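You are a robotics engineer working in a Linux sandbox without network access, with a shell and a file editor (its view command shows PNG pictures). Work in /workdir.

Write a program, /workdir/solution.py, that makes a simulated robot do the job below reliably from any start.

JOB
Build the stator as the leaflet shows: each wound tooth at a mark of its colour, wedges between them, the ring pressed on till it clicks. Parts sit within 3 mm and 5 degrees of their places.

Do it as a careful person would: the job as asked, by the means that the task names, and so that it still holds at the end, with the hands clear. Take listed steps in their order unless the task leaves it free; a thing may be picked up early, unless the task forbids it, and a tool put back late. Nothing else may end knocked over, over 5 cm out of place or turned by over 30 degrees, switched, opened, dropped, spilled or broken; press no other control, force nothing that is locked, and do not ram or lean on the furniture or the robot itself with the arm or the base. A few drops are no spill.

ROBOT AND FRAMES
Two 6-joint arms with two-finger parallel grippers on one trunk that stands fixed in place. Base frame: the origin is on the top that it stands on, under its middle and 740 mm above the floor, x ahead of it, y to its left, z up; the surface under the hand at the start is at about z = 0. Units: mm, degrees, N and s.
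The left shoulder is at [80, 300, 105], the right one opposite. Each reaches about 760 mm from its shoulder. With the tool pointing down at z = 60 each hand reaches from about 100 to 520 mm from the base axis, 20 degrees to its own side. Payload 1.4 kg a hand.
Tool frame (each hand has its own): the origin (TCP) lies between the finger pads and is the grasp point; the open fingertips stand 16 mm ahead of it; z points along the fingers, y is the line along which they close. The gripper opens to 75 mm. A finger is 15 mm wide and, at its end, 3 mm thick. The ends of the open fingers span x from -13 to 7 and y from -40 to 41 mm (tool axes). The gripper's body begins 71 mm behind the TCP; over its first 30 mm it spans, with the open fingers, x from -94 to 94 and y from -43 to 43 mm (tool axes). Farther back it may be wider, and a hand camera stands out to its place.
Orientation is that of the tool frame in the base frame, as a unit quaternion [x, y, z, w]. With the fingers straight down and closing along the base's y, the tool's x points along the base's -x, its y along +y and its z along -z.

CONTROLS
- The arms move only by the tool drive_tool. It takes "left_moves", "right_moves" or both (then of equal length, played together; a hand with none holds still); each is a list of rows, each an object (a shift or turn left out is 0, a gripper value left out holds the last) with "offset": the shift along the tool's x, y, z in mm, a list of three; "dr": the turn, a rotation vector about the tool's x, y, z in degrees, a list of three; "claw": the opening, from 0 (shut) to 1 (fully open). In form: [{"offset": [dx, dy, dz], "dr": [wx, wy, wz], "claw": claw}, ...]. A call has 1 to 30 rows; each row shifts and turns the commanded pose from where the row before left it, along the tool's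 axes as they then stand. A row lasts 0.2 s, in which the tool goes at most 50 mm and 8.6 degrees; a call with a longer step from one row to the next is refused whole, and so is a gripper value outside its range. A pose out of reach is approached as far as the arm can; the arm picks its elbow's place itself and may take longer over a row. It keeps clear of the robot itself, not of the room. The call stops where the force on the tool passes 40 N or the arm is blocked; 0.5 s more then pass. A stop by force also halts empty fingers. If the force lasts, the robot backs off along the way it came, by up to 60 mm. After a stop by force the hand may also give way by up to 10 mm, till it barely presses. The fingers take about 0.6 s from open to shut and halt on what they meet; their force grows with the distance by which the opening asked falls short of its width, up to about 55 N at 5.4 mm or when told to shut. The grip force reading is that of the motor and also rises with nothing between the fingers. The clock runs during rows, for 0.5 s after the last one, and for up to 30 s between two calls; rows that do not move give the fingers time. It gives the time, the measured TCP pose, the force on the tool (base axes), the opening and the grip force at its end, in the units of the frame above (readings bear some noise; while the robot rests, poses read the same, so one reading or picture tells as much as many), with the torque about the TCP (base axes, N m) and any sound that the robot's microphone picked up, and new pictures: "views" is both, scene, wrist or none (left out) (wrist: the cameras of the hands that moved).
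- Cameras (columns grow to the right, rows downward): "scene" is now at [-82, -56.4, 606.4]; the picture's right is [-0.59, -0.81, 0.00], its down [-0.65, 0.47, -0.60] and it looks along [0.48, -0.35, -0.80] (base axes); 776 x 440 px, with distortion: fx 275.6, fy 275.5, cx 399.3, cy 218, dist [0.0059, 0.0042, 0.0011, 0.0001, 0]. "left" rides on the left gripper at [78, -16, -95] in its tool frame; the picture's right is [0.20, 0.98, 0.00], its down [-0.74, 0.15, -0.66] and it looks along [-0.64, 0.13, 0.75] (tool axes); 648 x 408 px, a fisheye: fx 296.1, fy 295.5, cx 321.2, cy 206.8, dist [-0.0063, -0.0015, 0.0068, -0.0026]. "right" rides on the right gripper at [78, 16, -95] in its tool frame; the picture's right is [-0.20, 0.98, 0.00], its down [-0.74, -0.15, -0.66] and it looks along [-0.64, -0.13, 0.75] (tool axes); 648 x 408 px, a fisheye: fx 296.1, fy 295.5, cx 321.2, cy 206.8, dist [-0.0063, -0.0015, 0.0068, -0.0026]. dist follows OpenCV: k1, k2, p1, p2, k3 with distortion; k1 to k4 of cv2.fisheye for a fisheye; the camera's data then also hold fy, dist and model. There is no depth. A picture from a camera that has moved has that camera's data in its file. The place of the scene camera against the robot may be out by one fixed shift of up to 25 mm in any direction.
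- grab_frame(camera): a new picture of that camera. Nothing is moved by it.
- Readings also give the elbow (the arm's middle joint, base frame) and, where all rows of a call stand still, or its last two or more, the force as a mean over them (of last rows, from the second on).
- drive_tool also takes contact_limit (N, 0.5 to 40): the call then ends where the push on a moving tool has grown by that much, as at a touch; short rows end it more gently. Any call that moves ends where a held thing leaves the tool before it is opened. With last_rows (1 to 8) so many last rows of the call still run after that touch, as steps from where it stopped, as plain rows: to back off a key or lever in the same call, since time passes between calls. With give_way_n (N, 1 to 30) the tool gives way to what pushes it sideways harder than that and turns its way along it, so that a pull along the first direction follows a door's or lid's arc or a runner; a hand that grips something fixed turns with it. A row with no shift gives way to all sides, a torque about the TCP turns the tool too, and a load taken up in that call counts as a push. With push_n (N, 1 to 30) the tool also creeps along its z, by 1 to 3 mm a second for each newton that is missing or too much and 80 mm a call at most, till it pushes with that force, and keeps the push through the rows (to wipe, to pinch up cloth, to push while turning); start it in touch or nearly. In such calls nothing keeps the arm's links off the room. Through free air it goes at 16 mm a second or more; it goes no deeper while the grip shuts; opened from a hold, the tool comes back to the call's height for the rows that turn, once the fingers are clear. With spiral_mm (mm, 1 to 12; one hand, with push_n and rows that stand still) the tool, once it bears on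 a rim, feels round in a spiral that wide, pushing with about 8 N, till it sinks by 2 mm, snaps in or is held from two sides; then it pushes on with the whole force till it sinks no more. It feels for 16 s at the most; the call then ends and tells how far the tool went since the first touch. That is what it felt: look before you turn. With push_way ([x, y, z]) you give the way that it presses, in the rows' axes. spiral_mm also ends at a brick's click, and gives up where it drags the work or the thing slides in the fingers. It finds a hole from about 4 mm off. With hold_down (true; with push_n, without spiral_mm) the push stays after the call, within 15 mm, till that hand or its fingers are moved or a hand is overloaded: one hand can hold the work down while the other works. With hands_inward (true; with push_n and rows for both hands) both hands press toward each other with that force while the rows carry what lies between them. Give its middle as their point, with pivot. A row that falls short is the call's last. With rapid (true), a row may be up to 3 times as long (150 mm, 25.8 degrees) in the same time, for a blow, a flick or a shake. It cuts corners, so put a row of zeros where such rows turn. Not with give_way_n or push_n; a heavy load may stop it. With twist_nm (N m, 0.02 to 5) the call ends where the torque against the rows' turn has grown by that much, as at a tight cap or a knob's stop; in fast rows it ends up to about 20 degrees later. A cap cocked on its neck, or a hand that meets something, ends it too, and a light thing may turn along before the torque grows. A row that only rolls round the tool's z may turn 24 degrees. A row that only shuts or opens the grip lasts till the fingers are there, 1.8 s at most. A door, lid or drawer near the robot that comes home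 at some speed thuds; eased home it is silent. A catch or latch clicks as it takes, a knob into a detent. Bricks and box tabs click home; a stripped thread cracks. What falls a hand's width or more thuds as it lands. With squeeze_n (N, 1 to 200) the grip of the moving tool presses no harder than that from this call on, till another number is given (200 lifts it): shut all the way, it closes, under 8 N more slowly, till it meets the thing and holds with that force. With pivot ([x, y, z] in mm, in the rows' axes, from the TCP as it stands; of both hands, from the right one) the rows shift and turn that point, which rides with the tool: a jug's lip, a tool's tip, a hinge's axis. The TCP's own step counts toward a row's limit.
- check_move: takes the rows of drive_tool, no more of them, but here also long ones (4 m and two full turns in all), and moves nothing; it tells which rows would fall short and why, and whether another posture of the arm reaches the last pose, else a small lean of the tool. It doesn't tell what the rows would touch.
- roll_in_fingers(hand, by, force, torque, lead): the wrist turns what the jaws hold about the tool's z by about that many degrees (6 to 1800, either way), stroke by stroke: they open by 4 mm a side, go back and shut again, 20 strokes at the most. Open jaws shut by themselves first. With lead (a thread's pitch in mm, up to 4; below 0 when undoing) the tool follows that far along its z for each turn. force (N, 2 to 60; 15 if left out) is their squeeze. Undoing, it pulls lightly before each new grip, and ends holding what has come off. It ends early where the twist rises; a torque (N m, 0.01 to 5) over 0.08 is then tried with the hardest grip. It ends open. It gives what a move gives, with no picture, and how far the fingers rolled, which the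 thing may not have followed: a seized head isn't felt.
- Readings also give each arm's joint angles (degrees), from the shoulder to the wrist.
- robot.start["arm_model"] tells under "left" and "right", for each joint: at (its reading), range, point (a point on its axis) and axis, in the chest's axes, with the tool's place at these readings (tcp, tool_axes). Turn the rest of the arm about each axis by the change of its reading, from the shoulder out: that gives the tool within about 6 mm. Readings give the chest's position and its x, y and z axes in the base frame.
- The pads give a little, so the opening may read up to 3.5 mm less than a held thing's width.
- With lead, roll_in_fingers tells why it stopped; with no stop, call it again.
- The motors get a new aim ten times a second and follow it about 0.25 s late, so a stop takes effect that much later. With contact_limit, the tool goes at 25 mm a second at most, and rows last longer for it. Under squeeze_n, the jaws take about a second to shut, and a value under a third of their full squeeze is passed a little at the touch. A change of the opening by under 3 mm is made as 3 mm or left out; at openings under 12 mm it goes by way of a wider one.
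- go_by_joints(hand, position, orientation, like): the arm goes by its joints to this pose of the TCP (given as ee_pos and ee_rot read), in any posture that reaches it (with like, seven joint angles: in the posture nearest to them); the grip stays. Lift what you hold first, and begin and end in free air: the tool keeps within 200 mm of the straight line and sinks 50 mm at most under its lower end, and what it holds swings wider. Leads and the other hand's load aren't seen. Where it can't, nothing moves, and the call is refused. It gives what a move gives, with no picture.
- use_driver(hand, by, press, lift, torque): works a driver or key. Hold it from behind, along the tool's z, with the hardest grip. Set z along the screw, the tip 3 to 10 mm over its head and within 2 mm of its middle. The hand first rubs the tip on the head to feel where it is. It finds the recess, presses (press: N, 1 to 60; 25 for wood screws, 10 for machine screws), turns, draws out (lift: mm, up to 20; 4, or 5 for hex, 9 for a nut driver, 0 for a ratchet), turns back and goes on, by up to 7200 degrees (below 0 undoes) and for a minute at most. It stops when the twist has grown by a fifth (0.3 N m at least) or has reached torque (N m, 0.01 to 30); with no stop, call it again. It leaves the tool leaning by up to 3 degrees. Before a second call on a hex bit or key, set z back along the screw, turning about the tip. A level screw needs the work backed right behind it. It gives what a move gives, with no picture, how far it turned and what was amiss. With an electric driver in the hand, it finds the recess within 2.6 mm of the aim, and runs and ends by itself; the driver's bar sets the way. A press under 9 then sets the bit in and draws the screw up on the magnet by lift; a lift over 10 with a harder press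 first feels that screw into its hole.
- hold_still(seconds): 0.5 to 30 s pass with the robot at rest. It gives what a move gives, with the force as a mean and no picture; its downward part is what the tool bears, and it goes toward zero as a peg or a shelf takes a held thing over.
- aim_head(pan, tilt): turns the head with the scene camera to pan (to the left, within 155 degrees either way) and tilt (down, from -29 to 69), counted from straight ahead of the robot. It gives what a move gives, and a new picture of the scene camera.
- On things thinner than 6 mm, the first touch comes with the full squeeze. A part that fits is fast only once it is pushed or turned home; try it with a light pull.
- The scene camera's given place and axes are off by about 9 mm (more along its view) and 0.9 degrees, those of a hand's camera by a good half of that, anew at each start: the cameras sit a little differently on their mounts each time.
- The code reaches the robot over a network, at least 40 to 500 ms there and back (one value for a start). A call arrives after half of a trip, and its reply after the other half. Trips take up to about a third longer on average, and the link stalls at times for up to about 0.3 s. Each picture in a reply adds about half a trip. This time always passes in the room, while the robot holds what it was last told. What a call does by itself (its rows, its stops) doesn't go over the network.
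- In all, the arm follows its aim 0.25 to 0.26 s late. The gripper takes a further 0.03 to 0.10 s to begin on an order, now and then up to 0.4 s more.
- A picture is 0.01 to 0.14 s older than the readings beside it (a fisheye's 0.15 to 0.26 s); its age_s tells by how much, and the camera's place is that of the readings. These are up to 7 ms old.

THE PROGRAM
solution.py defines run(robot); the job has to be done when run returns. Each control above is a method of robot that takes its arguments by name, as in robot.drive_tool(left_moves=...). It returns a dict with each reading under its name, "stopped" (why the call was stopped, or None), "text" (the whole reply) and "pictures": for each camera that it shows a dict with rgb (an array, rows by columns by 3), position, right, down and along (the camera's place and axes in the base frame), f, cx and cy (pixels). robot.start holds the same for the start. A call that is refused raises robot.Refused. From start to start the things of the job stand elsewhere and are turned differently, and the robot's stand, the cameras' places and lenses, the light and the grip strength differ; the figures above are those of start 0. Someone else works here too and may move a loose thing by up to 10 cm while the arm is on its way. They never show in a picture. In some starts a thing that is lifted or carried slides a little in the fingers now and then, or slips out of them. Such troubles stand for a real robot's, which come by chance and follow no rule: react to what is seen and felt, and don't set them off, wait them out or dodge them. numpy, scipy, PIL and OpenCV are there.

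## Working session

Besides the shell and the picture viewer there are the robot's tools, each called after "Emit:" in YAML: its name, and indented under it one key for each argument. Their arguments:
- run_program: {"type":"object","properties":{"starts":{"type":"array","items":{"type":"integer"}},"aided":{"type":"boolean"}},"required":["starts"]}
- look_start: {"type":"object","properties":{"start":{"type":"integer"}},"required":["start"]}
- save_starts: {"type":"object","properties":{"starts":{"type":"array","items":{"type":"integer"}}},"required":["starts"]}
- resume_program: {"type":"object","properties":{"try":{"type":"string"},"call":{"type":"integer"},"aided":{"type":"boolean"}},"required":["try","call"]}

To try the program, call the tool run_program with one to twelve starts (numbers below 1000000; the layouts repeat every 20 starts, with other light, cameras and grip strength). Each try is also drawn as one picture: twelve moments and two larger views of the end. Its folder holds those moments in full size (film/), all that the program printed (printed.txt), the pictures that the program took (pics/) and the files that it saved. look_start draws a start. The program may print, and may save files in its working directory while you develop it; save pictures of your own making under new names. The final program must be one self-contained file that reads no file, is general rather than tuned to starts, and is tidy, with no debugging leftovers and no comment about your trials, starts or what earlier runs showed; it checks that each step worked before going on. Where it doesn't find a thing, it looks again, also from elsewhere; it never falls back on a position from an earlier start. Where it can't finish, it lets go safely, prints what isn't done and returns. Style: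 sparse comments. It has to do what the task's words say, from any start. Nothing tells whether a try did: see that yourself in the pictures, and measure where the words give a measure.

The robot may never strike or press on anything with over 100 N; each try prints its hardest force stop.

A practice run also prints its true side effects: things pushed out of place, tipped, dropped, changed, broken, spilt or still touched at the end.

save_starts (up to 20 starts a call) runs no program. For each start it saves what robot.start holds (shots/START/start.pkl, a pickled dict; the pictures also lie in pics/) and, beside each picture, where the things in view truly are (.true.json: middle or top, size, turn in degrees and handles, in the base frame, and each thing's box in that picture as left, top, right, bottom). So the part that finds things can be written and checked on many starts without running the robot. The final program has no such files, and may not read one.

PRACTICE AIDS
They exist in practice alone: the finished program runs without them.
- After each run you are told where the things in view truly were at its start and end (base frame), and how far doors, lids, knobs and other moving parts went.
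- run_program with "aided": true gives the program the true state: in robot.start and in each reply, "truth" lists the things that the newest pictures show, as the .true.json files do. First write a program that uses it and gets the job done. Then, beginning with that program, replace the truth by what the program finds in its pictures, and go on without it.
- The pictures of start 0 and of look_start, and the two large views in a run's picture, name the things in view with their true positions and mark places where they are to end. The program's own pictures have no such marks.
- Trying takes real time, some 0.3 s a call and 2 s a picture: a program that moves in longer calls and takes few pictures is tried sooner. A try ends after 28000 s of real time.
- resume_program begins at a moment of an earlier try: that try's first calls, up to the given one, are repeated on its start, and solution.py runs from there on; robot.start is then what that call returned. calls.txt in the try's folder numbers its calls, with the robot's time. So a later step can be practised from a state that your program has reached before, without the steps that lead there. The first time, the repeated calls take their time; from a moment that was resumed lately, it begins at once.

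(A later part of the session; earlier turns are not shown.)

```bash
cd /workdir; sed -n 330,800p src/g_job.py
```

```text
        arm, tool, (ground, top) = pick.arm, pick.tool, part.heights
        over = tool @ shift(z=tool[2, 3] - top - 24)
        over = arm.pose_at(arm.joints(over, apply(over, TIP)))
        arm.slide(over, opening=pick.opening)
        low = top - part.middle[2] < 28
        if low:  # it was last seen from far above
            view, shape, others = arm.look(), part.kind.shape, self.bodies(part)
            share, guess = match(view, shape, [part.pose], 15, others)[0]
            fit = Fit([(view, shape)], guess, resting(part.kind, guess), others, (12, 8, 5, 3, 2))
            note('closer', view, part, fit, share)
            if share < 0.1 and fit.score < 0.3:
                raise Trouble(f'the {part.kind.name} is no longer there')
            if fit.score > 0.4:
                miss = shift(*(apply(fit.pose @ inv(part.pose) @ tool, TIP) - apply(tool, TIP))[:2])
                over, tool = miss @ over, miss @ tool
        arm.settle(over, TIP, 2.0, 5)
        if part.flat:  # its thin edge would slide under a fingertip that is off the ground
            arm.touch_down(tool, ground, 8)
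            return
        if part.kind is RINGS:  # held too deep, a fingertip would rest on the housing
            tool = shift(z=arm.touch_down(tool, 0, 15)) @ tool
        arm.slide(tool, 8 if low else 15)
        if not arm.settle(tool, (0, 0, 10), 2.0, 2.5) and arm.pose[2, 3] > tool[2, 3] + 4:
            raise Trouble(f'a finger has landed on the {part.kind.name}')

    def take(self, part, seat, seats):
        pick = None
        for looks in range(6):
            pick, goal = self.plan(part, seat, seats, pick)
            arm, ready = pick.arm, self.ready(pick)
            note('plan', part, pick, goal, self)
            if looks and np.linalg.norm(arm.pose[:3, 3] - ready[:3, 3]) < 8 + 4 * looks and twist(arm.pose, ready) < 12:
                break
            self.use(arm).travel(ready, pick.opening)
            self.inspect(arm, part)
            if part.kind.capped and part.trust < 60 and not looks:
                self.see_end(arm, part)
        else:
            raise Trouble(f'the {part.kind.name} cannot be made out')
        self.setbacks[-1] = part.middle, pick
        self.approach(part, pick)
        arm.grip(0)
        note('grip', arm, pick)
        if abs(arm.width - pick.width) > 5:
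            arm.grip(pick.opening)
            raise Trouble(f'the {part.kind.name} was not gripped')
        self.loose.remove(part)
        self.pockets = [each.pocket for each in self.loose if each.pocket is not None] if part.pocket is not None else self.pockets
        arm.held, arm.hold, arm.span = part, pick.hold, arm.width
        arm.move(pick.way_out)
        arm.rise()
        return arm, goal

    def measure(self, arm, view):
        """Finds out how the part lies in the fingers."""
        kind, others = arm.held.kind, self.fixed()
        fit = Fit([(view, kind.shape)], arm.pose @ arm.hold, (3, 3, 4, 3, 3, 3), others)
        if fit.score < kind.crisp:
            holds = [arm.hold] + [arm.hold @ turn('z', 180)] * (kind is WEDGES)
            fit = likeliest(view, kind.shape, fit, [arm.pose @ slip @ hold for hold in holds for slip in SLIPS], others, 1.15)
        note('held', view, arm, fit, self)
        if fit.score > 0.3:
            arm.hold = inv(arm.pose) @ fit.pose
        return fit.score > 0.3

    def sight(self, arm):
        """Measures the held part and the housing in one picture; returns the housing's pose as the arm sees it."""
        view = arm.look()
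        if not self.measure(arm, view):
            raise Trouble(f'the {arm.held.kind.name} cannot be made out in the fingers')
        others = self.stator() + [(arm.held.kind.shape, arm.pose @ arm.hold)]
        fit = Fit([(view, HOUSING)], self.housing, (5, 5, 5, 0.7, 0.7, 0.7), others)
        note('sight', view, arm, fit, self)
        return fit.pose if fit.score > 0.4 else self.housing

    def insert(self, arm, seat):
        arm.hold = placing(arm, seat.kind, arm.hold, self.housing @ seat.pose)[1]
        entry = Entry(self, arm, seat)
        for each in self.arms:
            each.heard = ''
        arm.travel(entry.aim(entry.top))
        for entry.aside in (0, 0, 0, 1.2, -1.2, -2.4, 2.4):
            entry.sight()
            if {WEDGES: entry.wedge, RINGS: entry.ring}.get(seat.kind, entry.tooth)():
                break
            entry.slide(entry.top, entry.nose()[0], 15)
        else:
            raise Trouble(f'the {seat.kind.name} does not go in')
        self.release(arm, 6 if seat.kind is RINGS else 9)
        seat.filled, seat.fitter = True, arm
        if seat.kind is WEDGES:
            self.unreviewed.append(seat)
            self.centre(arm, seat)
        elif seat.kind is RINGS:  # the inner finger brushes the teeth
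            self.unreviewed = list(self.steps[3])
        else:
            self.confirm(arm, seat)

    def centre(self, arm, seat):
        """Sees that a wedge, which has play, stands in the middle of its slot."""
        entry = Entry(self, arm, seat)
        for window in np.linspace(1.4, 2.6, 7):
            entry.housing, error = self.confirm(arm, seat)
            outward = (apply(error, WEDGES.crown) - WEDGES.crown)[0]
            if abs(outward) < window:
                return
            entry.recentre(outward)
        raise Trouble('a wedge does not stay in its place')

    def review(self):
        """Goes over the wedges again, since each one that moves shifts the teeth that hold its neighbours."""
        while self.unreviewed:
            seat = min(self.unreviewed, key=lambda each: each.fitter.parked)
            _, error, _ = self.examine_closely(self.use(seat.fitter), seat, self.housing)
            if error is None or np.linalg.norm(apply(error, WEDGES.crown) - WEDGES.crown) > 1.8:
                self.centre(seat.fitter, seat)
                self.unreviewed += [each for each in self.steps[3] if apart(each.pose, seat.pose) < 50 and each not in self.unreviewed]
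            self.unreviewed.remove(seat)

    def release(self, arm, wider):
        arm.held = None
        if arm.bears():
            arm.move([arm.q])
        arm.grip(arm.width + wider)
        arm.slide(arm.pose @ shift(z=-25), pivot=TIP)
        arm.rise()

    def examine(self, arm, seat):
        """The housing's pose as the arm sees it, the pose of the seat's part against its place, and whether that is sure."""
        view = arm.look()
        housing = Fit([(view, HOUSING)], self.housing, (5, 5, 5, 0.7, 0.7, 0.7), self.stator())
        if housing.score > 0.5:
            self.frame.learn(arm, view, housing)
        place = housing.pose if housing.score > 0.4 else self.housing
        others = [(HOUSING, place)] + self.stator(place, seat)
        shape, home = seat.kind.shape, place @ seat.pose
        spread = (4, 1.5, 0.3, 0.3, 0.3, 3) if seat.kind is WEDGES else (1.5, 1.5, 5, 1.5, 1.5, 3)
        seated = Fit([(view, shape)], home, spread, others, (5, 3, 2))
        fit = likeliest(view, shape, seated, [home @ error for error in ASTRAY], others, 1.4 if seat.kind is WEDGES else 1.15)
        note('confirm', view, housing, [seated, fit], fit, seat, self)
        if fit.score < 0.3:
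            return place, None, False
        error, sharp = inv(home) @ fit.pose, fit is seated and np.linalg.inv(fit.information)[0, 0] < 0.3
        return place, error, sharp or seat.kind is not WEDGES or error[2, 3] > 8

    def examine_closely(self, arm, seat, housing):
        crown = apply(housing @ seat.pose, seat.kind.crown)
        broadside = (bearing(crown - housing[:3, 3]) - bearing(crown - arm.base)) % 180 - 90
        arm.travel(self.viewpoint(arm, crown, broadside, 50), 60)
        return self.examine(arm, seat)

    def confirm(self, arm, seat):
        """Sees that a part has gone home, and pushes it down if it has not."""
        for _ in range(4):
            housing, error, sure = self.examine(arm, seat)
            if not sure:
                housing, error, _ = self.examine_closely(arm, seat, housing)
            if error is None:
                seat.filled = False
                raise Trouble(f'the {seat.kind.name} is not in its place')
            height = apply(error, seat.kind.crown)[2] - seat.kind.crown[2]
            if height < 2.5:
                return housing, error
            self.push_down(arm, housing @ seat.pose @ error, seat.kind.crown, height)
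        raise Trouble(f'the {seat.kind.name} does not go home')

    def push_down(self, arm, M, crown, height):
        spot = shift(*apply(M, crown)) @ turn('z', bearing(M[:, 0]))
        ways = fingering(arm, [spot @ turn('z', yaw) for yaw in range(0, 360, 45)])
        if not ways:
            raise Trouble('a part is out of reach')
        tool = ways[0][1]
        arm.grip(0)
        arm.slide(shift(z=max(0, spot[2, 3] + 12 - arm.lowest(arm.pose)[2])) @ arm.pose, pivot=TIP)
        arm.slide(shift(z=20) @ tool, pivot=TIP)
        arm.slide(shift(z=5) @ tool, 10, TIP)
        arm.settle(shift(z=5) @ tool, TIP, 1.5)
        home = arm.joints(shift(z=-height) @ tool)
        for force in (0, 10, 0):
            press([arm], [home], force)
            note('pushed', height, (apply(tool, TIP) - apply(arm.pose, TIP)), arm.reply[arm.hand + '_ft_force'])
        arm.rise()
        arm.grip(50)

    def find_ring(self, arm):
        """The housing's pose as the arm sees it, and the ring's pose on it."""
        view, seat = arm.look(), self.steps[-1][0]
        housing = Fit([(view, HOUSING)], self.housing, (5, 5, 5, 0.7, 0.7, 0.7), self.stator())
        place = housing.pose if housing.score > 0.4 else self.housing
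        others = [(HOUSING, place)] + self.stator(place, seat)
        ring = Fit([(view, RING)], place @ seat.pose, (4, 4, 3, 2, 2, 0.1), others)
        note('ring', view, housing, ring, seat, self)
        return place, ring.pose if ring.score > 0.3 else None

    def press_ring(self):
        """Presses with both hands at opposite points, since one alone only tips the ring."""
        self.review()
        for arm in self.arms:
            arm.park()
        ring, postures = self.housing @ self.steps[-1][0].pose, []
        choices = stances(self.arms, ring, self.stator(skip=self.steps[-1][0]))
        if not choices:
            raise Trouble('the ring is out of reach')
        for arm, tool in zip(self.arms, choices[next(self.presses) % len(choices)]):
            arm.travel(arm.pose_at(arm.joints(shift(z=32) @ tool, apply(tool, TIP) + (0, 0, 32))), 40)
            place, seen = self.find_ring(arm)
            seen = place @ self.steps[-1][0].pose if seen is None else seen
            tool = shift(*apply(seen @ inv(ring) @ tool, TIP) - apply(tool, TIP)) @ tool
            arm.grip(0)
            arm.slide(shift(z=6) @ tool, 10, TIP)
            arm.settle(shift(z=5) @ tool, TIP, 1.5)
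            postures.append(arm.joints(tool))
            note('stance', arm.hand, tilt(arm.pose @ DOWN), arm.q, apply(inv(seen) @ arm.pose, TIP))
        for force in (1, 4, 8, 12, 16, 20):
            reply = press(self.arms, postures, force)
            note('press', force, *[np.r_[apply(arm.pose, TIP) - apply(arm.pose_at(q), TIP), reply[arm.hand + '_ft_force']] for arm, q in zip(self.arms, postures)], reply.get('heard'))
            if self.clicked or reply['stopped']:
                break
        if not reply['stopped']:
            press(self.arms, postures, 0)
        for arm in self.arms:
            arm.rise()
        for arm in self.arms[::-1]:
            arm.park()

    def put_down(self, arm, seats=()):
        """Leaves the held part on the mat, best where it can be taken for one of the seats."""
        part = arm.held
        for _, there in self.stopovers(part, arm, arm.hold, seats):
            tool = there @ inv(arm.hold)
            above = arm.leaning(shift(z=40) @ tool)
            if above is not None and arm.possible(arm.route(above) + [arm.joints(tool)]):
                break
        else:
            raise Trouble(f'there is no room to put the {part.kind.name} down')
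        note('stand', there[:2, 3], tilt(there), tilt(tool @ DOWN))
        arm.travel(above)
        self.measure(arm, arm.look())
        tool = there @ inv(arm.hold)
        arm.slide(shift(z=max(-6, 2 - apply(tool, PALM)[:, 2].min())) @ tool, 6)
        part.pose, part.pocket = there, None
        self.loose.append(part)
        self.release(arm, 16)

    def let_go(self, arm):
        """Leaves what a hand holds on the mat."""
        try:
            arm.rise()
            self.put_down(arm)
        except Trouble as trouble:
            note('trouble', trouble, self)
            for spot in self.spots(arm.held) if arm.held else ():
                middle = apply(arm.pose @ arm.hold, arm.held.kind.shape.middle)
                tool = shift(*spot - middle[:2], 5 - arm.lowest(arm.pose)[2]) @ arm.pose
                if arm.solve(tool) is not None and arm.move(arm.route(tool)):
                    break
        finally:
            if arm.held:
                self.release(arm, 16)

    def shove(self, part):
        """Pushes a part that cannot be gripped into the open, with the shut fingers."""
        arm, start, _ = self.sweep(part, self.arms)
        self.use(arm).travel(arm.pose_at(arm.climb(start)[-1]), 60)
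        self.inspect(arm, part)
        arm, start, end = self.sweep(part, [arm])
        arm.travel(arm.pose_at(arm.climb(start)[-1]), 0)
        arm.slide(shift(z=30) @ start, 15, TIP)
        arm.settle(shift(z=30) @ start, TIP, 2)
        arm.slide(start, 8, TIP)
        note('shove', start[:3, 3], end[:3, 3], apply(arm.pose, TIP) - apply(start, TIP), arm.reply[arm.hand + '_ft_force'])
        arm.slide(end, 8, TIP)
        note('shove', apply(arm.pose, TIP) - apply(end, TIP), arm.reply[arm.hand + '_ft_force'])
        arm.slide(shift(*(start - end)[:3, 3] / 5) @ end, 8, TIP)
        arm.rise()
        self.loose = []

    def sweep(self, part, arms):
        """An arm, and the poses between which its fingertips push a part clear."""
        obstacles, corners, found = self.bodies(part) + FEET, apply(part.pose, part.kind.shape.corners), []
        least = min(0, room(corners, obstacles))  # the part itself shows how far the obstacles are misplaced
        for heading, arm in itertools.product(range(0, 360, 30), arms):
            frame = shift(*part.middle[:2], min(part.heights[0] + 14, part.middle[2])) @ turn('z', heading)
            way = frame[:3, 0] * 70
            spot = (part.middle + way)[:2]
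            merit = (sum(room(corners + way * share, obstacles, 40) for share in (0.2, 0.5, 0.8)) + min(spot[0], 120)
                     + min(distance_matrix([spot], POSTS).min(), 200) - max(np.linalg.norm(spot - arm.base[:2]), 400)) / 3
            behind = frame @ shift(apply(inv(frame), corners)[:, 0].min() - 14)
            frames = [behind @ turn('x', side) @ turn('y', lean) @ turn('z', yaw)
                      for side in (0, 22, -22, 40, -40) for lean in (0, -20) for yaw in (90, -90)]
            for cost, tool in fingering(arm, frames):
                points = apply(tool, hand_points(0))
                gap = min(room(points + way * share, obstacles) for share in (0, 0.5, 1))
                if gap > least + 3 and room(points, [(part.kind.shape, part.pose)]) > 3:
                    found.append((cost / 2 + crowding(arm, tool) - min(gap, 8) - merit, arm, tool, shift(*way) @ tool))
        for _, arm, start, end in sorted(found, key=lambda each: each[0]):
            path = [arm.solve(start), arm.solve(end)]
            if (all(q is not None and arm_clear(arm, q, self.bodies(part)) for q in path)
                    and self.use(arm).possible(arm.route(start) + path + arm.climb(end))):
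                return arm, start, end
        raise Trouble(f'the {part.kind.name} is out of reach')

    def advance(self):
        """Moves one part on: into its seat, or to where it can be taken better."""
        seats = next(filter(None, map(empty, self.steps)))
        if seats[0].kind is RINGS:
            self.review()
        if not self.parts(seats[0].kind):
            self.survey(seats[0].kind)
        part, seat = self.choose(seats)
        hemmed = len(self.failures(part)) % 3 == 2 and part.pocket is None and part.kind is not RINGS
        self.setbacks.append((part.middle, None))
        if hemmed:
            return self.shove(part)
        arm, seat = self.take(part, seat, seats)
        self.setbacks.pop()
        return self.put_down(arm, seats) if seat is None else self.insert(arm, seat)

    def persist(self, action, progress, goal):
        """Repeats an action until the progress reaches the goal, starting afresh after any trouble."""
        best, idle, reason = progress(), 0, 'there is no progress'
        while progress() < goal:
            if idle == PATIENCE:
                raise Trouble(reason)
            try:
                action()
            except Trouble as trouble:
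                note('trouble', trouble, self)
                reason = str(trouble)
                self.lost = next((arm.pose[:3, 3] for arm in self.arms if not arm.parked), None)
                for arm in self.arms:
                    if arm.held:
                        with contextlib.suppress(Trouble):
                            self.let_go(arm)
                self.loose = []
            best, idle = max(best, progress()), 0 if progress() > best else idle + 1

    def build(self):
        self.persist(self.prepare, lambda: self.prepared, True)
        seats = list(itertools.chain(*self.steps))
        self.persist(self.advance, lambda: sum(seat.filled for seat in seats), len(seats))
        self.persist(self.press_ring, lambda: self.clicked, True)

    def undone(self):
        wanting = [f'{len(empty(step))} x {step[0].kind.name} to set' for step in self.steps if empty(step)]
        return ', '.join(wanting + ['the ring to press home'])


class Entry:
    """Brings a held part into its seat. Heights are those of the part's nose."""

    def __init__(self, job, arm, seat):
        self.job, self.arm, self.seat, self.kind, self.housing = job, arm, seat, seat.kind, job.housing
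        self.top, self.bottom = arm.clear - 4 + self.kind.nose[2], apply(seat.pose, self.kind.nose)[2]
        self.aside = 0  # how far to the side it aims

    def sight(self):
        self.housing = self.job.sight(self.arm)
        if placing(self.arm, self.kind, self.arm.hold, self.housing @ self.seat.pose)[0] == np.inf:
            raise Trouble(f'the {self.kind.name} lies wrongly in the fingers')

    def aim(self, height, outward=0.0):
        goal = self.housing @ self.seat.pose @ shift(outward, self.aside, height - self.bottom)
        return self.arm.pose_at(self.arm.joints(goal @ inv(self.arm.hold), apply(goal, self.kind.nose)))

    def slide(self, height, outward, speed):
        self.arm.slide(self.aim(height, outward), speed, apply(self.arm.hold, self.kind.nose))

    def settle(self, height, outward, within, up=3.0):
        return self.arm.settle(self.aim(height, outward), apply(self.arm.hold, self.kind.nose), within, up)

    def nose(self):
        """How far the nose is out from its place, how far aside, and how deep in the mouth."""
        x, y, z = apply(inv(self.housing @ self.seat.pose) @ self.arm.pose @ self.arm.hold, self.kind.nose) - self.kind.nose
        note('down', self)
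        return x, y, self.kind.mouth - self.bottom - z

    def depth(self):
        return self.nose()[2]

    def deepest(self):
        """How low the nose can go before the fingers meet the stator."""
        fingers = apply(inv(self.arm.hold), finger_points(self.arm.span))[:, 2].min()
        return max(self.kind.mouth + 2 + self.kind.nose[2] - fingers, self.bottom)

    def engaged(self):
        """Whether the dovetail is so deep in its slot that the tooth may be let go."""
        outward, aside, depth = self.nose()
        return depth > 9 and abs(outward) < 5 and abs(aside) < 9

    def feel(self):
        self.arm.drive(still(3), push_n=8, spiral_mm=4, push_way=(-self.arm.pose[2, :3]).tolist())
        self.arm.lag = np.zeros(6)

    def tooth(self):
        self.settle(100, -1.5, 1.5, 5)
        self.slide(RIM + 8, 0.5, 15)
        if not self.settle(RIM + 7, 0.5, 1.5):
            return False
        self.sight()
        self.settle(RIM + 7, 0, 0.8, 4)
        self.slide(self.deepest(), 0, 6)
        if not self.engaged() and self.depth() > 0:
            self.feel()
        return self.engaged()

    def wedge(self):
        """The thin edge is lowered outside the teeth and slid in between them, which parts them."""
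        self.slide(84, 22, 15)
        self.settle(83, 22, 1.5)
        self.sight()
        self.settle(83, 22, 1.2, 4)
        self.slide(66.5, 22, 8)
        if not self.settle(66.5, 22, 3, 1.5):
            return False
        for height, speed in ((66.5, 6), (54, 6), (36, 10), (0, 10)):
            self.slide(max(height, self.deepest()), 0, speed)
            outward, aside, depth = self.nose()
            if self.arm.bears() or np.hypot(outward, aside) > 7:
                return depth > 30
        return depth > 15

    def recentre(self, outward):
        """Takes a standing wedge by its top and moves it to the middle of its slot."""
        arm, (frame, self.arm.span, *_) = self.arm, WEDGES.grips[0]
        arm.hold = min((inv(frame @ turn('z', flip) @ DOWN @ PAD) for flip in (0, 180)),
                       key=lambda hold: abs(inverse(arm.hand, self.housing @ self.seat.pose @ inv(hold))[5]))
        low = self.deepest()
        arm.travel(self.aim(low + 18, outward), arm.span + 12)
        self.settle(low + 14, outward, 1.5)
        self.slide(low, outward, 6)
        self.settle(low - 0.5, outward, 2, 1.2)
        arm.grip(0)
        note('regrip', arm.width, self.depth())
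        gripped = inv(self.housing @ self.seat.pose) @ arm.pose @ arm.hold
        height, goal = self.bottom + gripped[2, 3], gripped[0, 3] - 0.8 * outward
        self.slide(height + 3, goal, 6)
        self.settle(height + 2, goal, 0.7, 1.5)
        note('regrip', arm.width, self.depth())
        self.job.release(arm, 9)

    def ring(self):
        self.slide(90, 0, 15)
        self.settle(88, 0, 1.0)
        self.sight()
        self.slide(71, 0, 10)
        self.sight()
        if not self.settle(69, 0, 0.8):
            return False
        self.slide(56, 0, 6)
        if self.depth() < 2:
            self.feel()
        return self.depth() > 2


def run(robot):
    job = Job(robot)
    try:
        job.build()
    except Trouble as trouble:
        print(f'Not done: {job.undone()}; {trouble}.')
    note('end', job)
    for arm in job.arms:
        try:
            arm.park()
        except Trouble as trouble:
            print(f'Not done: {trouble}.')
```

```bash
cd /workdir; cat src/d_arm.py
```

```text
# ---------------------------------------------------------------- arms

PLAY = np.array([0.27, 0.68, 0.5, 0.42, 0.42, 0.38])  # how far friction makes each joint trail its command
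STIFFNESS = np.array([80, 80, 80, 10, 10, 10.0])  # N m per radian
PARKED = np.array([0, -25, 60, 83, 0, 0.0])
LOOKOUT = np.array([-12, 80, 84, 0.0])
CLEAR = 97  # nothing on the table stands higher
TIP = np.array([-2.5, 0, 16])  # between the fingertips
PALM = np.vstack([box(np.linspace(-94, 94, 19), np.linspace(-43, 43, 9), [-71]), box((-94, 94), (-43, 0, 43), (-86, -101))])


def tool_pose(reply, hand):
    M = shift(*reply[hand + '_ee_pos'])
    M[:3, :3] = Rotation.from_quat(reply[hand + '_ee_rot']).as_matrix()
    return M


def drawn_back(q, other):
    """A high posture with the yaw of q, its roll halfway to that of another."""
    return np.r_[q[0], PARKED[1:5], (q[5] + other[5]) / 2]


def still(count):
    return [{'offset': [0, 0, 0]} for _ in range(count)]


def finger_points(opening, between=False):
    """Points on the fingers, and perhaps midway between them, in the tool frame."""
    points = []
    for z in (16, 11, 5, -2, -11, -19, -27, -36, -45, -58):
        back, inner, outer = (np.interp(-z, (-16, 10.8, 45, 71), values)
                              for values in ((-8.5, -31.8, -63.1, -87), (0, 0.7, 3.1, 5), (2.8, 7.7, 21.7, 24)))
        ys = [side * (opening / 2 + y) for side in (-1, 1) for y in (inner, outer)]
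        points.append(box(np.linspace(back, 3.6, 5), ys + [0] * between, [z]))
    return np.vstack(points)


def hand_points(opening):
    return np.vstack([finger_points(opening, True), PALM])


class Arm:
    """Moves one hand in true coordinates: the joints' readings plus their estimated offsets."""

    def __init__(self, robot, hand):
        self.robot, self.hand, self.base = robot, hand, BASE[hand]
        self.offsets, self.lag = np.zeros(6), np.zeros(6)
        self.mount = inv(tool_pose(robot.start, hand)) @ camera_pose(robot.start['pictures'][hand])
        self.heard = ''
        self.read(robot.start)
        self.parked = self.aloft = False
        self.held = self.hold = None  # the part in the fingers, and its pose in the tool frame
        self.span, self.steepest, self.leaflet = 0, 87.4, None

    def read(self, reply):
        self.reply, self.q = reply, inverse(self.hand, tool_pose(reply, self.hand))
        self.width = reply[self.hand + '_width']
        self.heard += str(reply.get('heard') or '')

    @property
    def pose(self):
        return self.pose_at(self.q)

    @property
    def clear(self):
        """The height at which the hand and its load travel."""
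        return CLEAR + (self.held.kind.droop if self.held else 0)

    def pose_at(self, q):
        return forward(self.hand, q + self.offsets)

    def allows(self, q):
        return (LOWEST < q).all() and (q < HIGHEST).all() and q[3] < self.steepest - 60 / (q[2] - 13.8)

    def solve(self, M):
        """The joint readings that put the tool at M, or None."""
        q = inverse(self.hand, M) - self.offsets
        return q if self.allows(q) else None

    def leaning(self, M, most=45, pivot=None):
        """M, leant outward about the pivot as little as brings it in reach, or None."""
        if self.solve(M) is not None:
            return M
        wrist = (M @ inv(WRIST_TO_TOOL))[:3, 3] - self.base
        frame = shift(*(M[:3, 3] if pivot is None else pivot)) @ turn('z', bearing(wrist))
        outward = np.clip((230 - np.hypot(*wrist[:2])) / 20, 0, 3)  # near the base, leaning alone gains no height

        def leant(angle):
            return frame @ shift(outward * angle) @ turn('y', -angle) @ inv(frame) @ M

        for angle in (*range(4, most, 4), most):
            if self.solve(leant(angle)) is not None:
                for step in (2, 1, 0.5, 0.25):
                    if angle > step and self.solve(leant(angle - step)) is not None:
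                        angle -= step
                return leant(angle)
        return None

    def joints(self, M, pivot=None):
        roll = inverse(self.hand, M)[5] - self.offsets[5]
        excess = np.sign(roll) * np.clip(abs(roll) - HIGHEST[5] + 0.5, 0, 4)
        M = self.leaning(M @ turn('z', 1.5 * excess), pivot=pivot)
        if M is None:
            raise Trouble('a pose is out of reach')
        return self.solve(M)

    def bend(self, q, force):
        """How far the commands must lead the soft joints for the fingertips to press straight down."""
        levers = [apply(self.pose_at(q + axis), TIP)[2] - apply(self.pose_at(q), TIP)[2] for axis in np.eye(6)]
        return -np.degrees(force * np.degrees(levers) / 1000 / STIFFNESS)

    def lowest(self, M, load=None):
        """The lowest point of the fingers and their load, with the tool at M."""
        if load is None:
            load = apply(self.hold, self.held.kind.shape.corners) if self.held else np.zeros((0, 3))
        points = apply(M, np.vstack([hand_points(self.width), load]))
        return points[points[:, 2].argmin()]

    def line(self, start, end, pivot=None):
        """Joint readings along a straight line; pivot is in the tool frame."""
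        change = to_vector(inv(start) @ end)
        n = int(np.linalg.norm(change[:3]) / 20) + 1
        poses = [start @ from_vector(change * (k + 1) / n) for k in range(n)]
        return [self.joints(M, None if pivot is None else apply(M, pivot)) for M in poses]

    def climb(self, M, load=None):
        """The way up from M to where the hand clears everything, and away from the arm's own base."""
        low = self.lowest(M, load)
        path = self.line(M, shift(z=self.clear - low[2]) @ M, apply(inv(M), low)) if low[2] < self.clear - 8 else []
        top = self.pose_at(path[-1]) if path else M
        out = (top[:3, 3] - self.base) * [1, 1, 0]
        if np.linalg.norm(out) < 190:
            path.append(self.joints(shift(*unit(out) * 210 - out) @ top))
        return path

    def route(self, M):
        """Up, across and down to M."""
        down = [*self.climb(M)[::-1], self.joints(M)]
        if self.aloft:
            return [drawn_back(down[0], self.q), *down]
        up = [self.q, *self.climb(self.pose)]
        return up[1:] + self.across(up[-1], down[0]) + down

    def across(self, start, end):
        """Stations between two postures that keep the arm off the leaflet and its load from dipping."""
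        stations = []
        if abs(start[0] - end[0]) > 30:  # an arc would swing wide
            middle = self.pose_at((start + end) / 2)
            out = (self.pose_at(start)[:2, 3] + self.pose_at(end)[:2, 3]) / 2 - self.base[:2]
            middle[:2, 3] = self.base[:2] + unit(out) * max(np.linalg.norm(out), 240)
            stations = [] if self.leaning(middle) is None else [self.joints(middle)]
        legs = np.vstack([np.linspace(a, b, 6)[1:] for a, b in zip([start, *stations], [*stations, end])])[:-1]
        if min(map(self.leeway, legs)) < min(45, self.leeway(start) - 5, self.leeway(end) - 5):
            note('detour')
            return [drawn_back(start, end), drawn_back(end, start)]
        poses = [self.pose_at(q) for q in legs]
        lows = [self.lowest(M) for M in poses]
        if min(low[2] for low in lows) > self.clear - 10:
            return stations
        return [self.joints(shift(z=max(0, self.clear - low[2])) @ M, low) for M, low in zip(poses, lows)]

    def leeway(self, q):
        return 60 if self.leaflet is None else LEAFLET.distance(apply(inv(self.leaflet), bulk(self.hand, q + self.offsets)), 60)

    def rows(self, path, speed=45, swing=8.3):
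        """Rows along a path of joint readings, each led by the play of the joints that move."""
        rows, q, lag, way = [], self.q, self.lag, np.zeros(6)
        for goal in path:
            moving = np.abs(goal - q) > 0.03
            start, way = q + lag, np.where(moving, np.sign(goal - q), way)
            q, lag = goal, np.where(moving, PLAY * way, np.clip(lag, -PLAY, PLAY))
            for n in itertools.count(1):
                poses = [forward(self.hand, start + (q + lag - start) * k / n) for k in range(n + 1)]
                steps = np.array([to_vector(inv(A) @ B) for A, B in zip(poses, poses[1:])])
                if (np.linalg.norm(steps.reshape(n, 2, 3), axis=2) < [speed, swing]).all():
                    break
            rows += [{'offset': step[:3].tolist(), 'dr': step[3:].tolist()} for step in steps]
        return rows, q + lag, way

    def possible(self, path):
        """Whether the robot's own body leaves the path free."""
        reply = self.robot.check_move(**{self.hand + '_moves': self.rows(path, 250, 60)[0][:30]})
        note('check', reply['text'][:150])
        return 'fall short' not in reply['text']

    def drive(self, rows, **options):
        try:
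            self.read(self.robot.drive_tool(**{self.hand + '_moves': rows}, **options))
        except self.robot.Refused as refusal:
            raise Trouble(f'a move was refused: {refusal}') from refusal
        if self.held and self.width < self.span - 6:
            name, self.span = self.held.kind.name, self.width
            if self.width > 3 and 'left the tool' not in self.reply['text']:
                raise Trouble(f'the {name} has turned in the fingers')
            self.held = None
            raise Trouble(f'the {name} has slipped out')
        return not self.reply['stopped'] and 'out of reach' not in self.reply['text']

    def move(self, path, opening=None, speed=45, **options):
        self.parked = self.aloft = False
        for _ in range(3):
            rows, aim, way = self.rows(path, speed)
            if opening is not None:
                rows[0]['claw'] = opening / 75
            before = path[-2] if len(path) > 1 else self.q
            done = all(self.drive(rows[k:k + 30], **options) for k in range(0, len(rows), 30))
            followed = way * (self.q - before) > 0.05
            free = np.where(followed, PLAY * way, np.clip(aim - self.q, -PLAY, PLAY))
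            self.lag = (aim - self.q if self.bears() else free) * done
            if 'joint 4 at its end' not in self.reply['text']:
                break
            self.jump(np.minimum(self.q, HIGHEST - 1))  # the command has run ahead of the wrist
            self.steepest = max(self.steepest - 0.5, 85.4)
            path = path[np.linalg.norm(np.array(path) - self.q, axis=1).argmin():]
        return done

    def jump(self, q):
        """Goes to a posture whatever the last command was."""
        M, angles = forward(self.hand, q), self.reply[self.hand + '_joint angles']
        try:
            self.read(self.robot.go_by_joints(hand=self.hand, position=M[:3, 3].tolist(), like=angles,
                                              orientation=Rotation.from_matrix(M[:3, :3]).as_quat().tolist()))
            self.lag = q - self.q
        except self.robot.Refused:
            self.lag = np.zeros(6)
        note('jump', q, self.lag)

    def travel(self, M, opening=None):
        for _ in range(2):
            if self.move(self.route(M), opening):
                return
        raise Trouble('the way is blocked')

    def slide(self, M, speed=25, pivot=None, **options):
        return self.move(self.line(self.pose, M, pivot), speed=speed, **options)

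    def settle(self, M, point=(0, 0, 0), within=1.0, height=3.0):
        """Works against the joints' friction until a point of the tool is where it would be at M.

        Returns whether the tool hangs free."""
        for _ in range(6):
            miss, q = apply(M, point) - apply(self.pose, point), self.joints(M, apply(M, point))
            if self.bears():
                break
            if np.hypot(*miss[:2]) > 3 or abs(miss[2]) > height or twist(self.pose, self.pose_at(q)) > 1.2:
                done = self.move([np.where(np.abs(q - self.q) > 0.15, q, self.q)])
            elif np.hypot(*miss[:2]) > within:  # yaw and elbow stick least
                axes = np.eye(6)[[0, 2]]
                J = np.array([apply(self.pose_at(self.q + axis), point) - apply(self.pose, point) for axis in axes])
                done = self.move([self.q + 0.8 * np.linalg.solve(J[:, :2].T, miss[:2]) @ axes])
            else:
                break
            if not done:
                break
        note('settled', _, apply(self.pose, point) - apply(M, point), self.reply[self.hand + '_ft_force'])
        return not self.bears()

    def bears(self):
        """Whether the tool presses down or sideways by more than the joints' friction accounts for."""
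        x, y, z = self.reply[self.hand + '_ft_force']
        return max(z, np.hypot(x, y) - 4) > 6 + 1000 / np.linalg.norm(self.pose[:2, 3] - self.base[:2])

    def touch_down(self, M, ground, speed):
        """Goes down past M till the fingertips touch; returns how much higher than reckoned the ground lies."""
        self.slide(M, speed)
        press([self], [self.joints(shift(z=ground - self.lowest(M)[2] - 4) @ M)], 4)
        height = self.lowest(self.pose)[2] - ground
        note('table', height, self.reply[self.hand + '_ft_force'])
        if height > 9:
            raise Trouble('a finger has landed on something')
        return height

    def rise(self):
        for _ in range(3):
            try:
                path = self.climb(self.pose)
            except Trouble:  # a joint is at its end
                path = [np.clip(self.q - (0, 6, 0, 0, 0, 0), LOWEST + 3, HIGHEST - 3)]
            if path:
                self.move(path)

    def withdraw(self, q):
        """Goes to a high posture, drawing back before it turns."""
        for attempt in range(3):
            if not self.aloft:
                self.rise()
            if attempt == 2:
                self.jump(drawn_back(self.q, self.q))
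            self.aloft = self.move([q] if self.aloft else [drawn_back(self.q, q), q])
            if self.aloft:
                return
        raise Trouble(f'the {self.hand} arm cannot withdraw')

    def park(self):
        if not self.parked:
            self.withdraw(PARKED)
            self.parked = True

    def grip(self, opening, **options):
        self.drive([{'offset': [0, 0, 0], 'claw': min(1.0, opening / 75)}], **options)

    def look(self):
        picture = self.robot.grab_frame(camera=self.hand)['pictures'][self.hand]
        return View(picture, self.pose @ self.mount, [(fingers_shape(self.width), inv(self.mount))])

    def learn_mount(self):
        """Finds the fingers in the hand's own pictures."""
        sights = []
        for opening in (15, 41, 75):
            self.grip(opening)
            picture = self.robot.grab_frame(camera=self.hand)['pictures'][self.hand]
            sights.append((View(picture, np.eye(4)), fingers_shape(self.width, DARK)))
        guesses = [inv(self.mount) @ shift(*d) for d in ((0, 0, 0), (7, 0, -7), (-7, 0, 7), (0, 7, 0), (0, -7, 0))]
        fit = max((Fit(sights, guess, (5, 5, 5, 0.4, 0.4, 0.4), reaches=(16, 12, 8, 5, 3, 2)) for guess in guesses),
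                  key=lambda each: each.score)
        note('mount', fit.score, to_vector(self.mount @ fit.pose))
        if fit.score > 0.4:
            self.mount = inv(fit.pose)
        return fit.score > 0.4


def press(arms, postures, force):
    """Presses down with the fingertips, which bear on the work in these postures."""
    plans = [arm.rows([q + arm.bend(q, force)], 6, 2) for arm, q in zip(arms, postures)]
    count = max(len(plan[0]) for plan in plans) + 2
    reply = arms[0].robot.drive_tool(**{arm.hand + '_moves': (plan[0] + still(count))[:count] for arm, plan in zip(arms, plans)})
    for arm, plan in zip(arms, plans):
        arm.read(reply)
        arm.lag = np.zeros(6) if reply['stopped'] else plan[1] - arm.q
    return reply


class Frame:
    """A running estimate of both arms' joint offsets and of the housing's place."""

    def __init__(self, arms, housing):
        self.arms = arms
        self.state = np.r_[np.zeros(12), housing[:2, 3], bearing(housing[:, 0])]
        self.covariance = np.diag(np.square([1.5] * 12 + [15, 15, 1.5]))

    def housing(self, state=None):
        x, y, yaw = (self.state if state is None else state)[12:]
        return shift(x, y) @ turn('z', yaw)

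    def learn(self, arm, view, fit):
        seen, first = arm.mount @ inv(view.camera) @ fit.pose, 6 * self.arms.index(arm)

        def error(state):
            return to_vector(inv(self.housing(state)) @ forward(arm.hand, arm.q + state[first:first + 6]) @ seen)

        miss = error(self.state)
        J = np.stack([error(self.state + d / 100) - miss for d in np.eye(15)], 1) * 100
        noise = 9 * np.linalg.inv(fit.information) + np.diag(np.square([1.5] * 3 + [0.3] * 3))
        gain = self.covariance @ J.T @ np.linalg.inv(J @ self.covariance @ J.T + noise)
        self.state = self.state - gain @ miss
        self.covariance = self.covariance - gain @ J @ self.covariance
        for k, each in enumerate(self.arms):
            each.offsets = self.state[6 * k:6 * k + 6]
```

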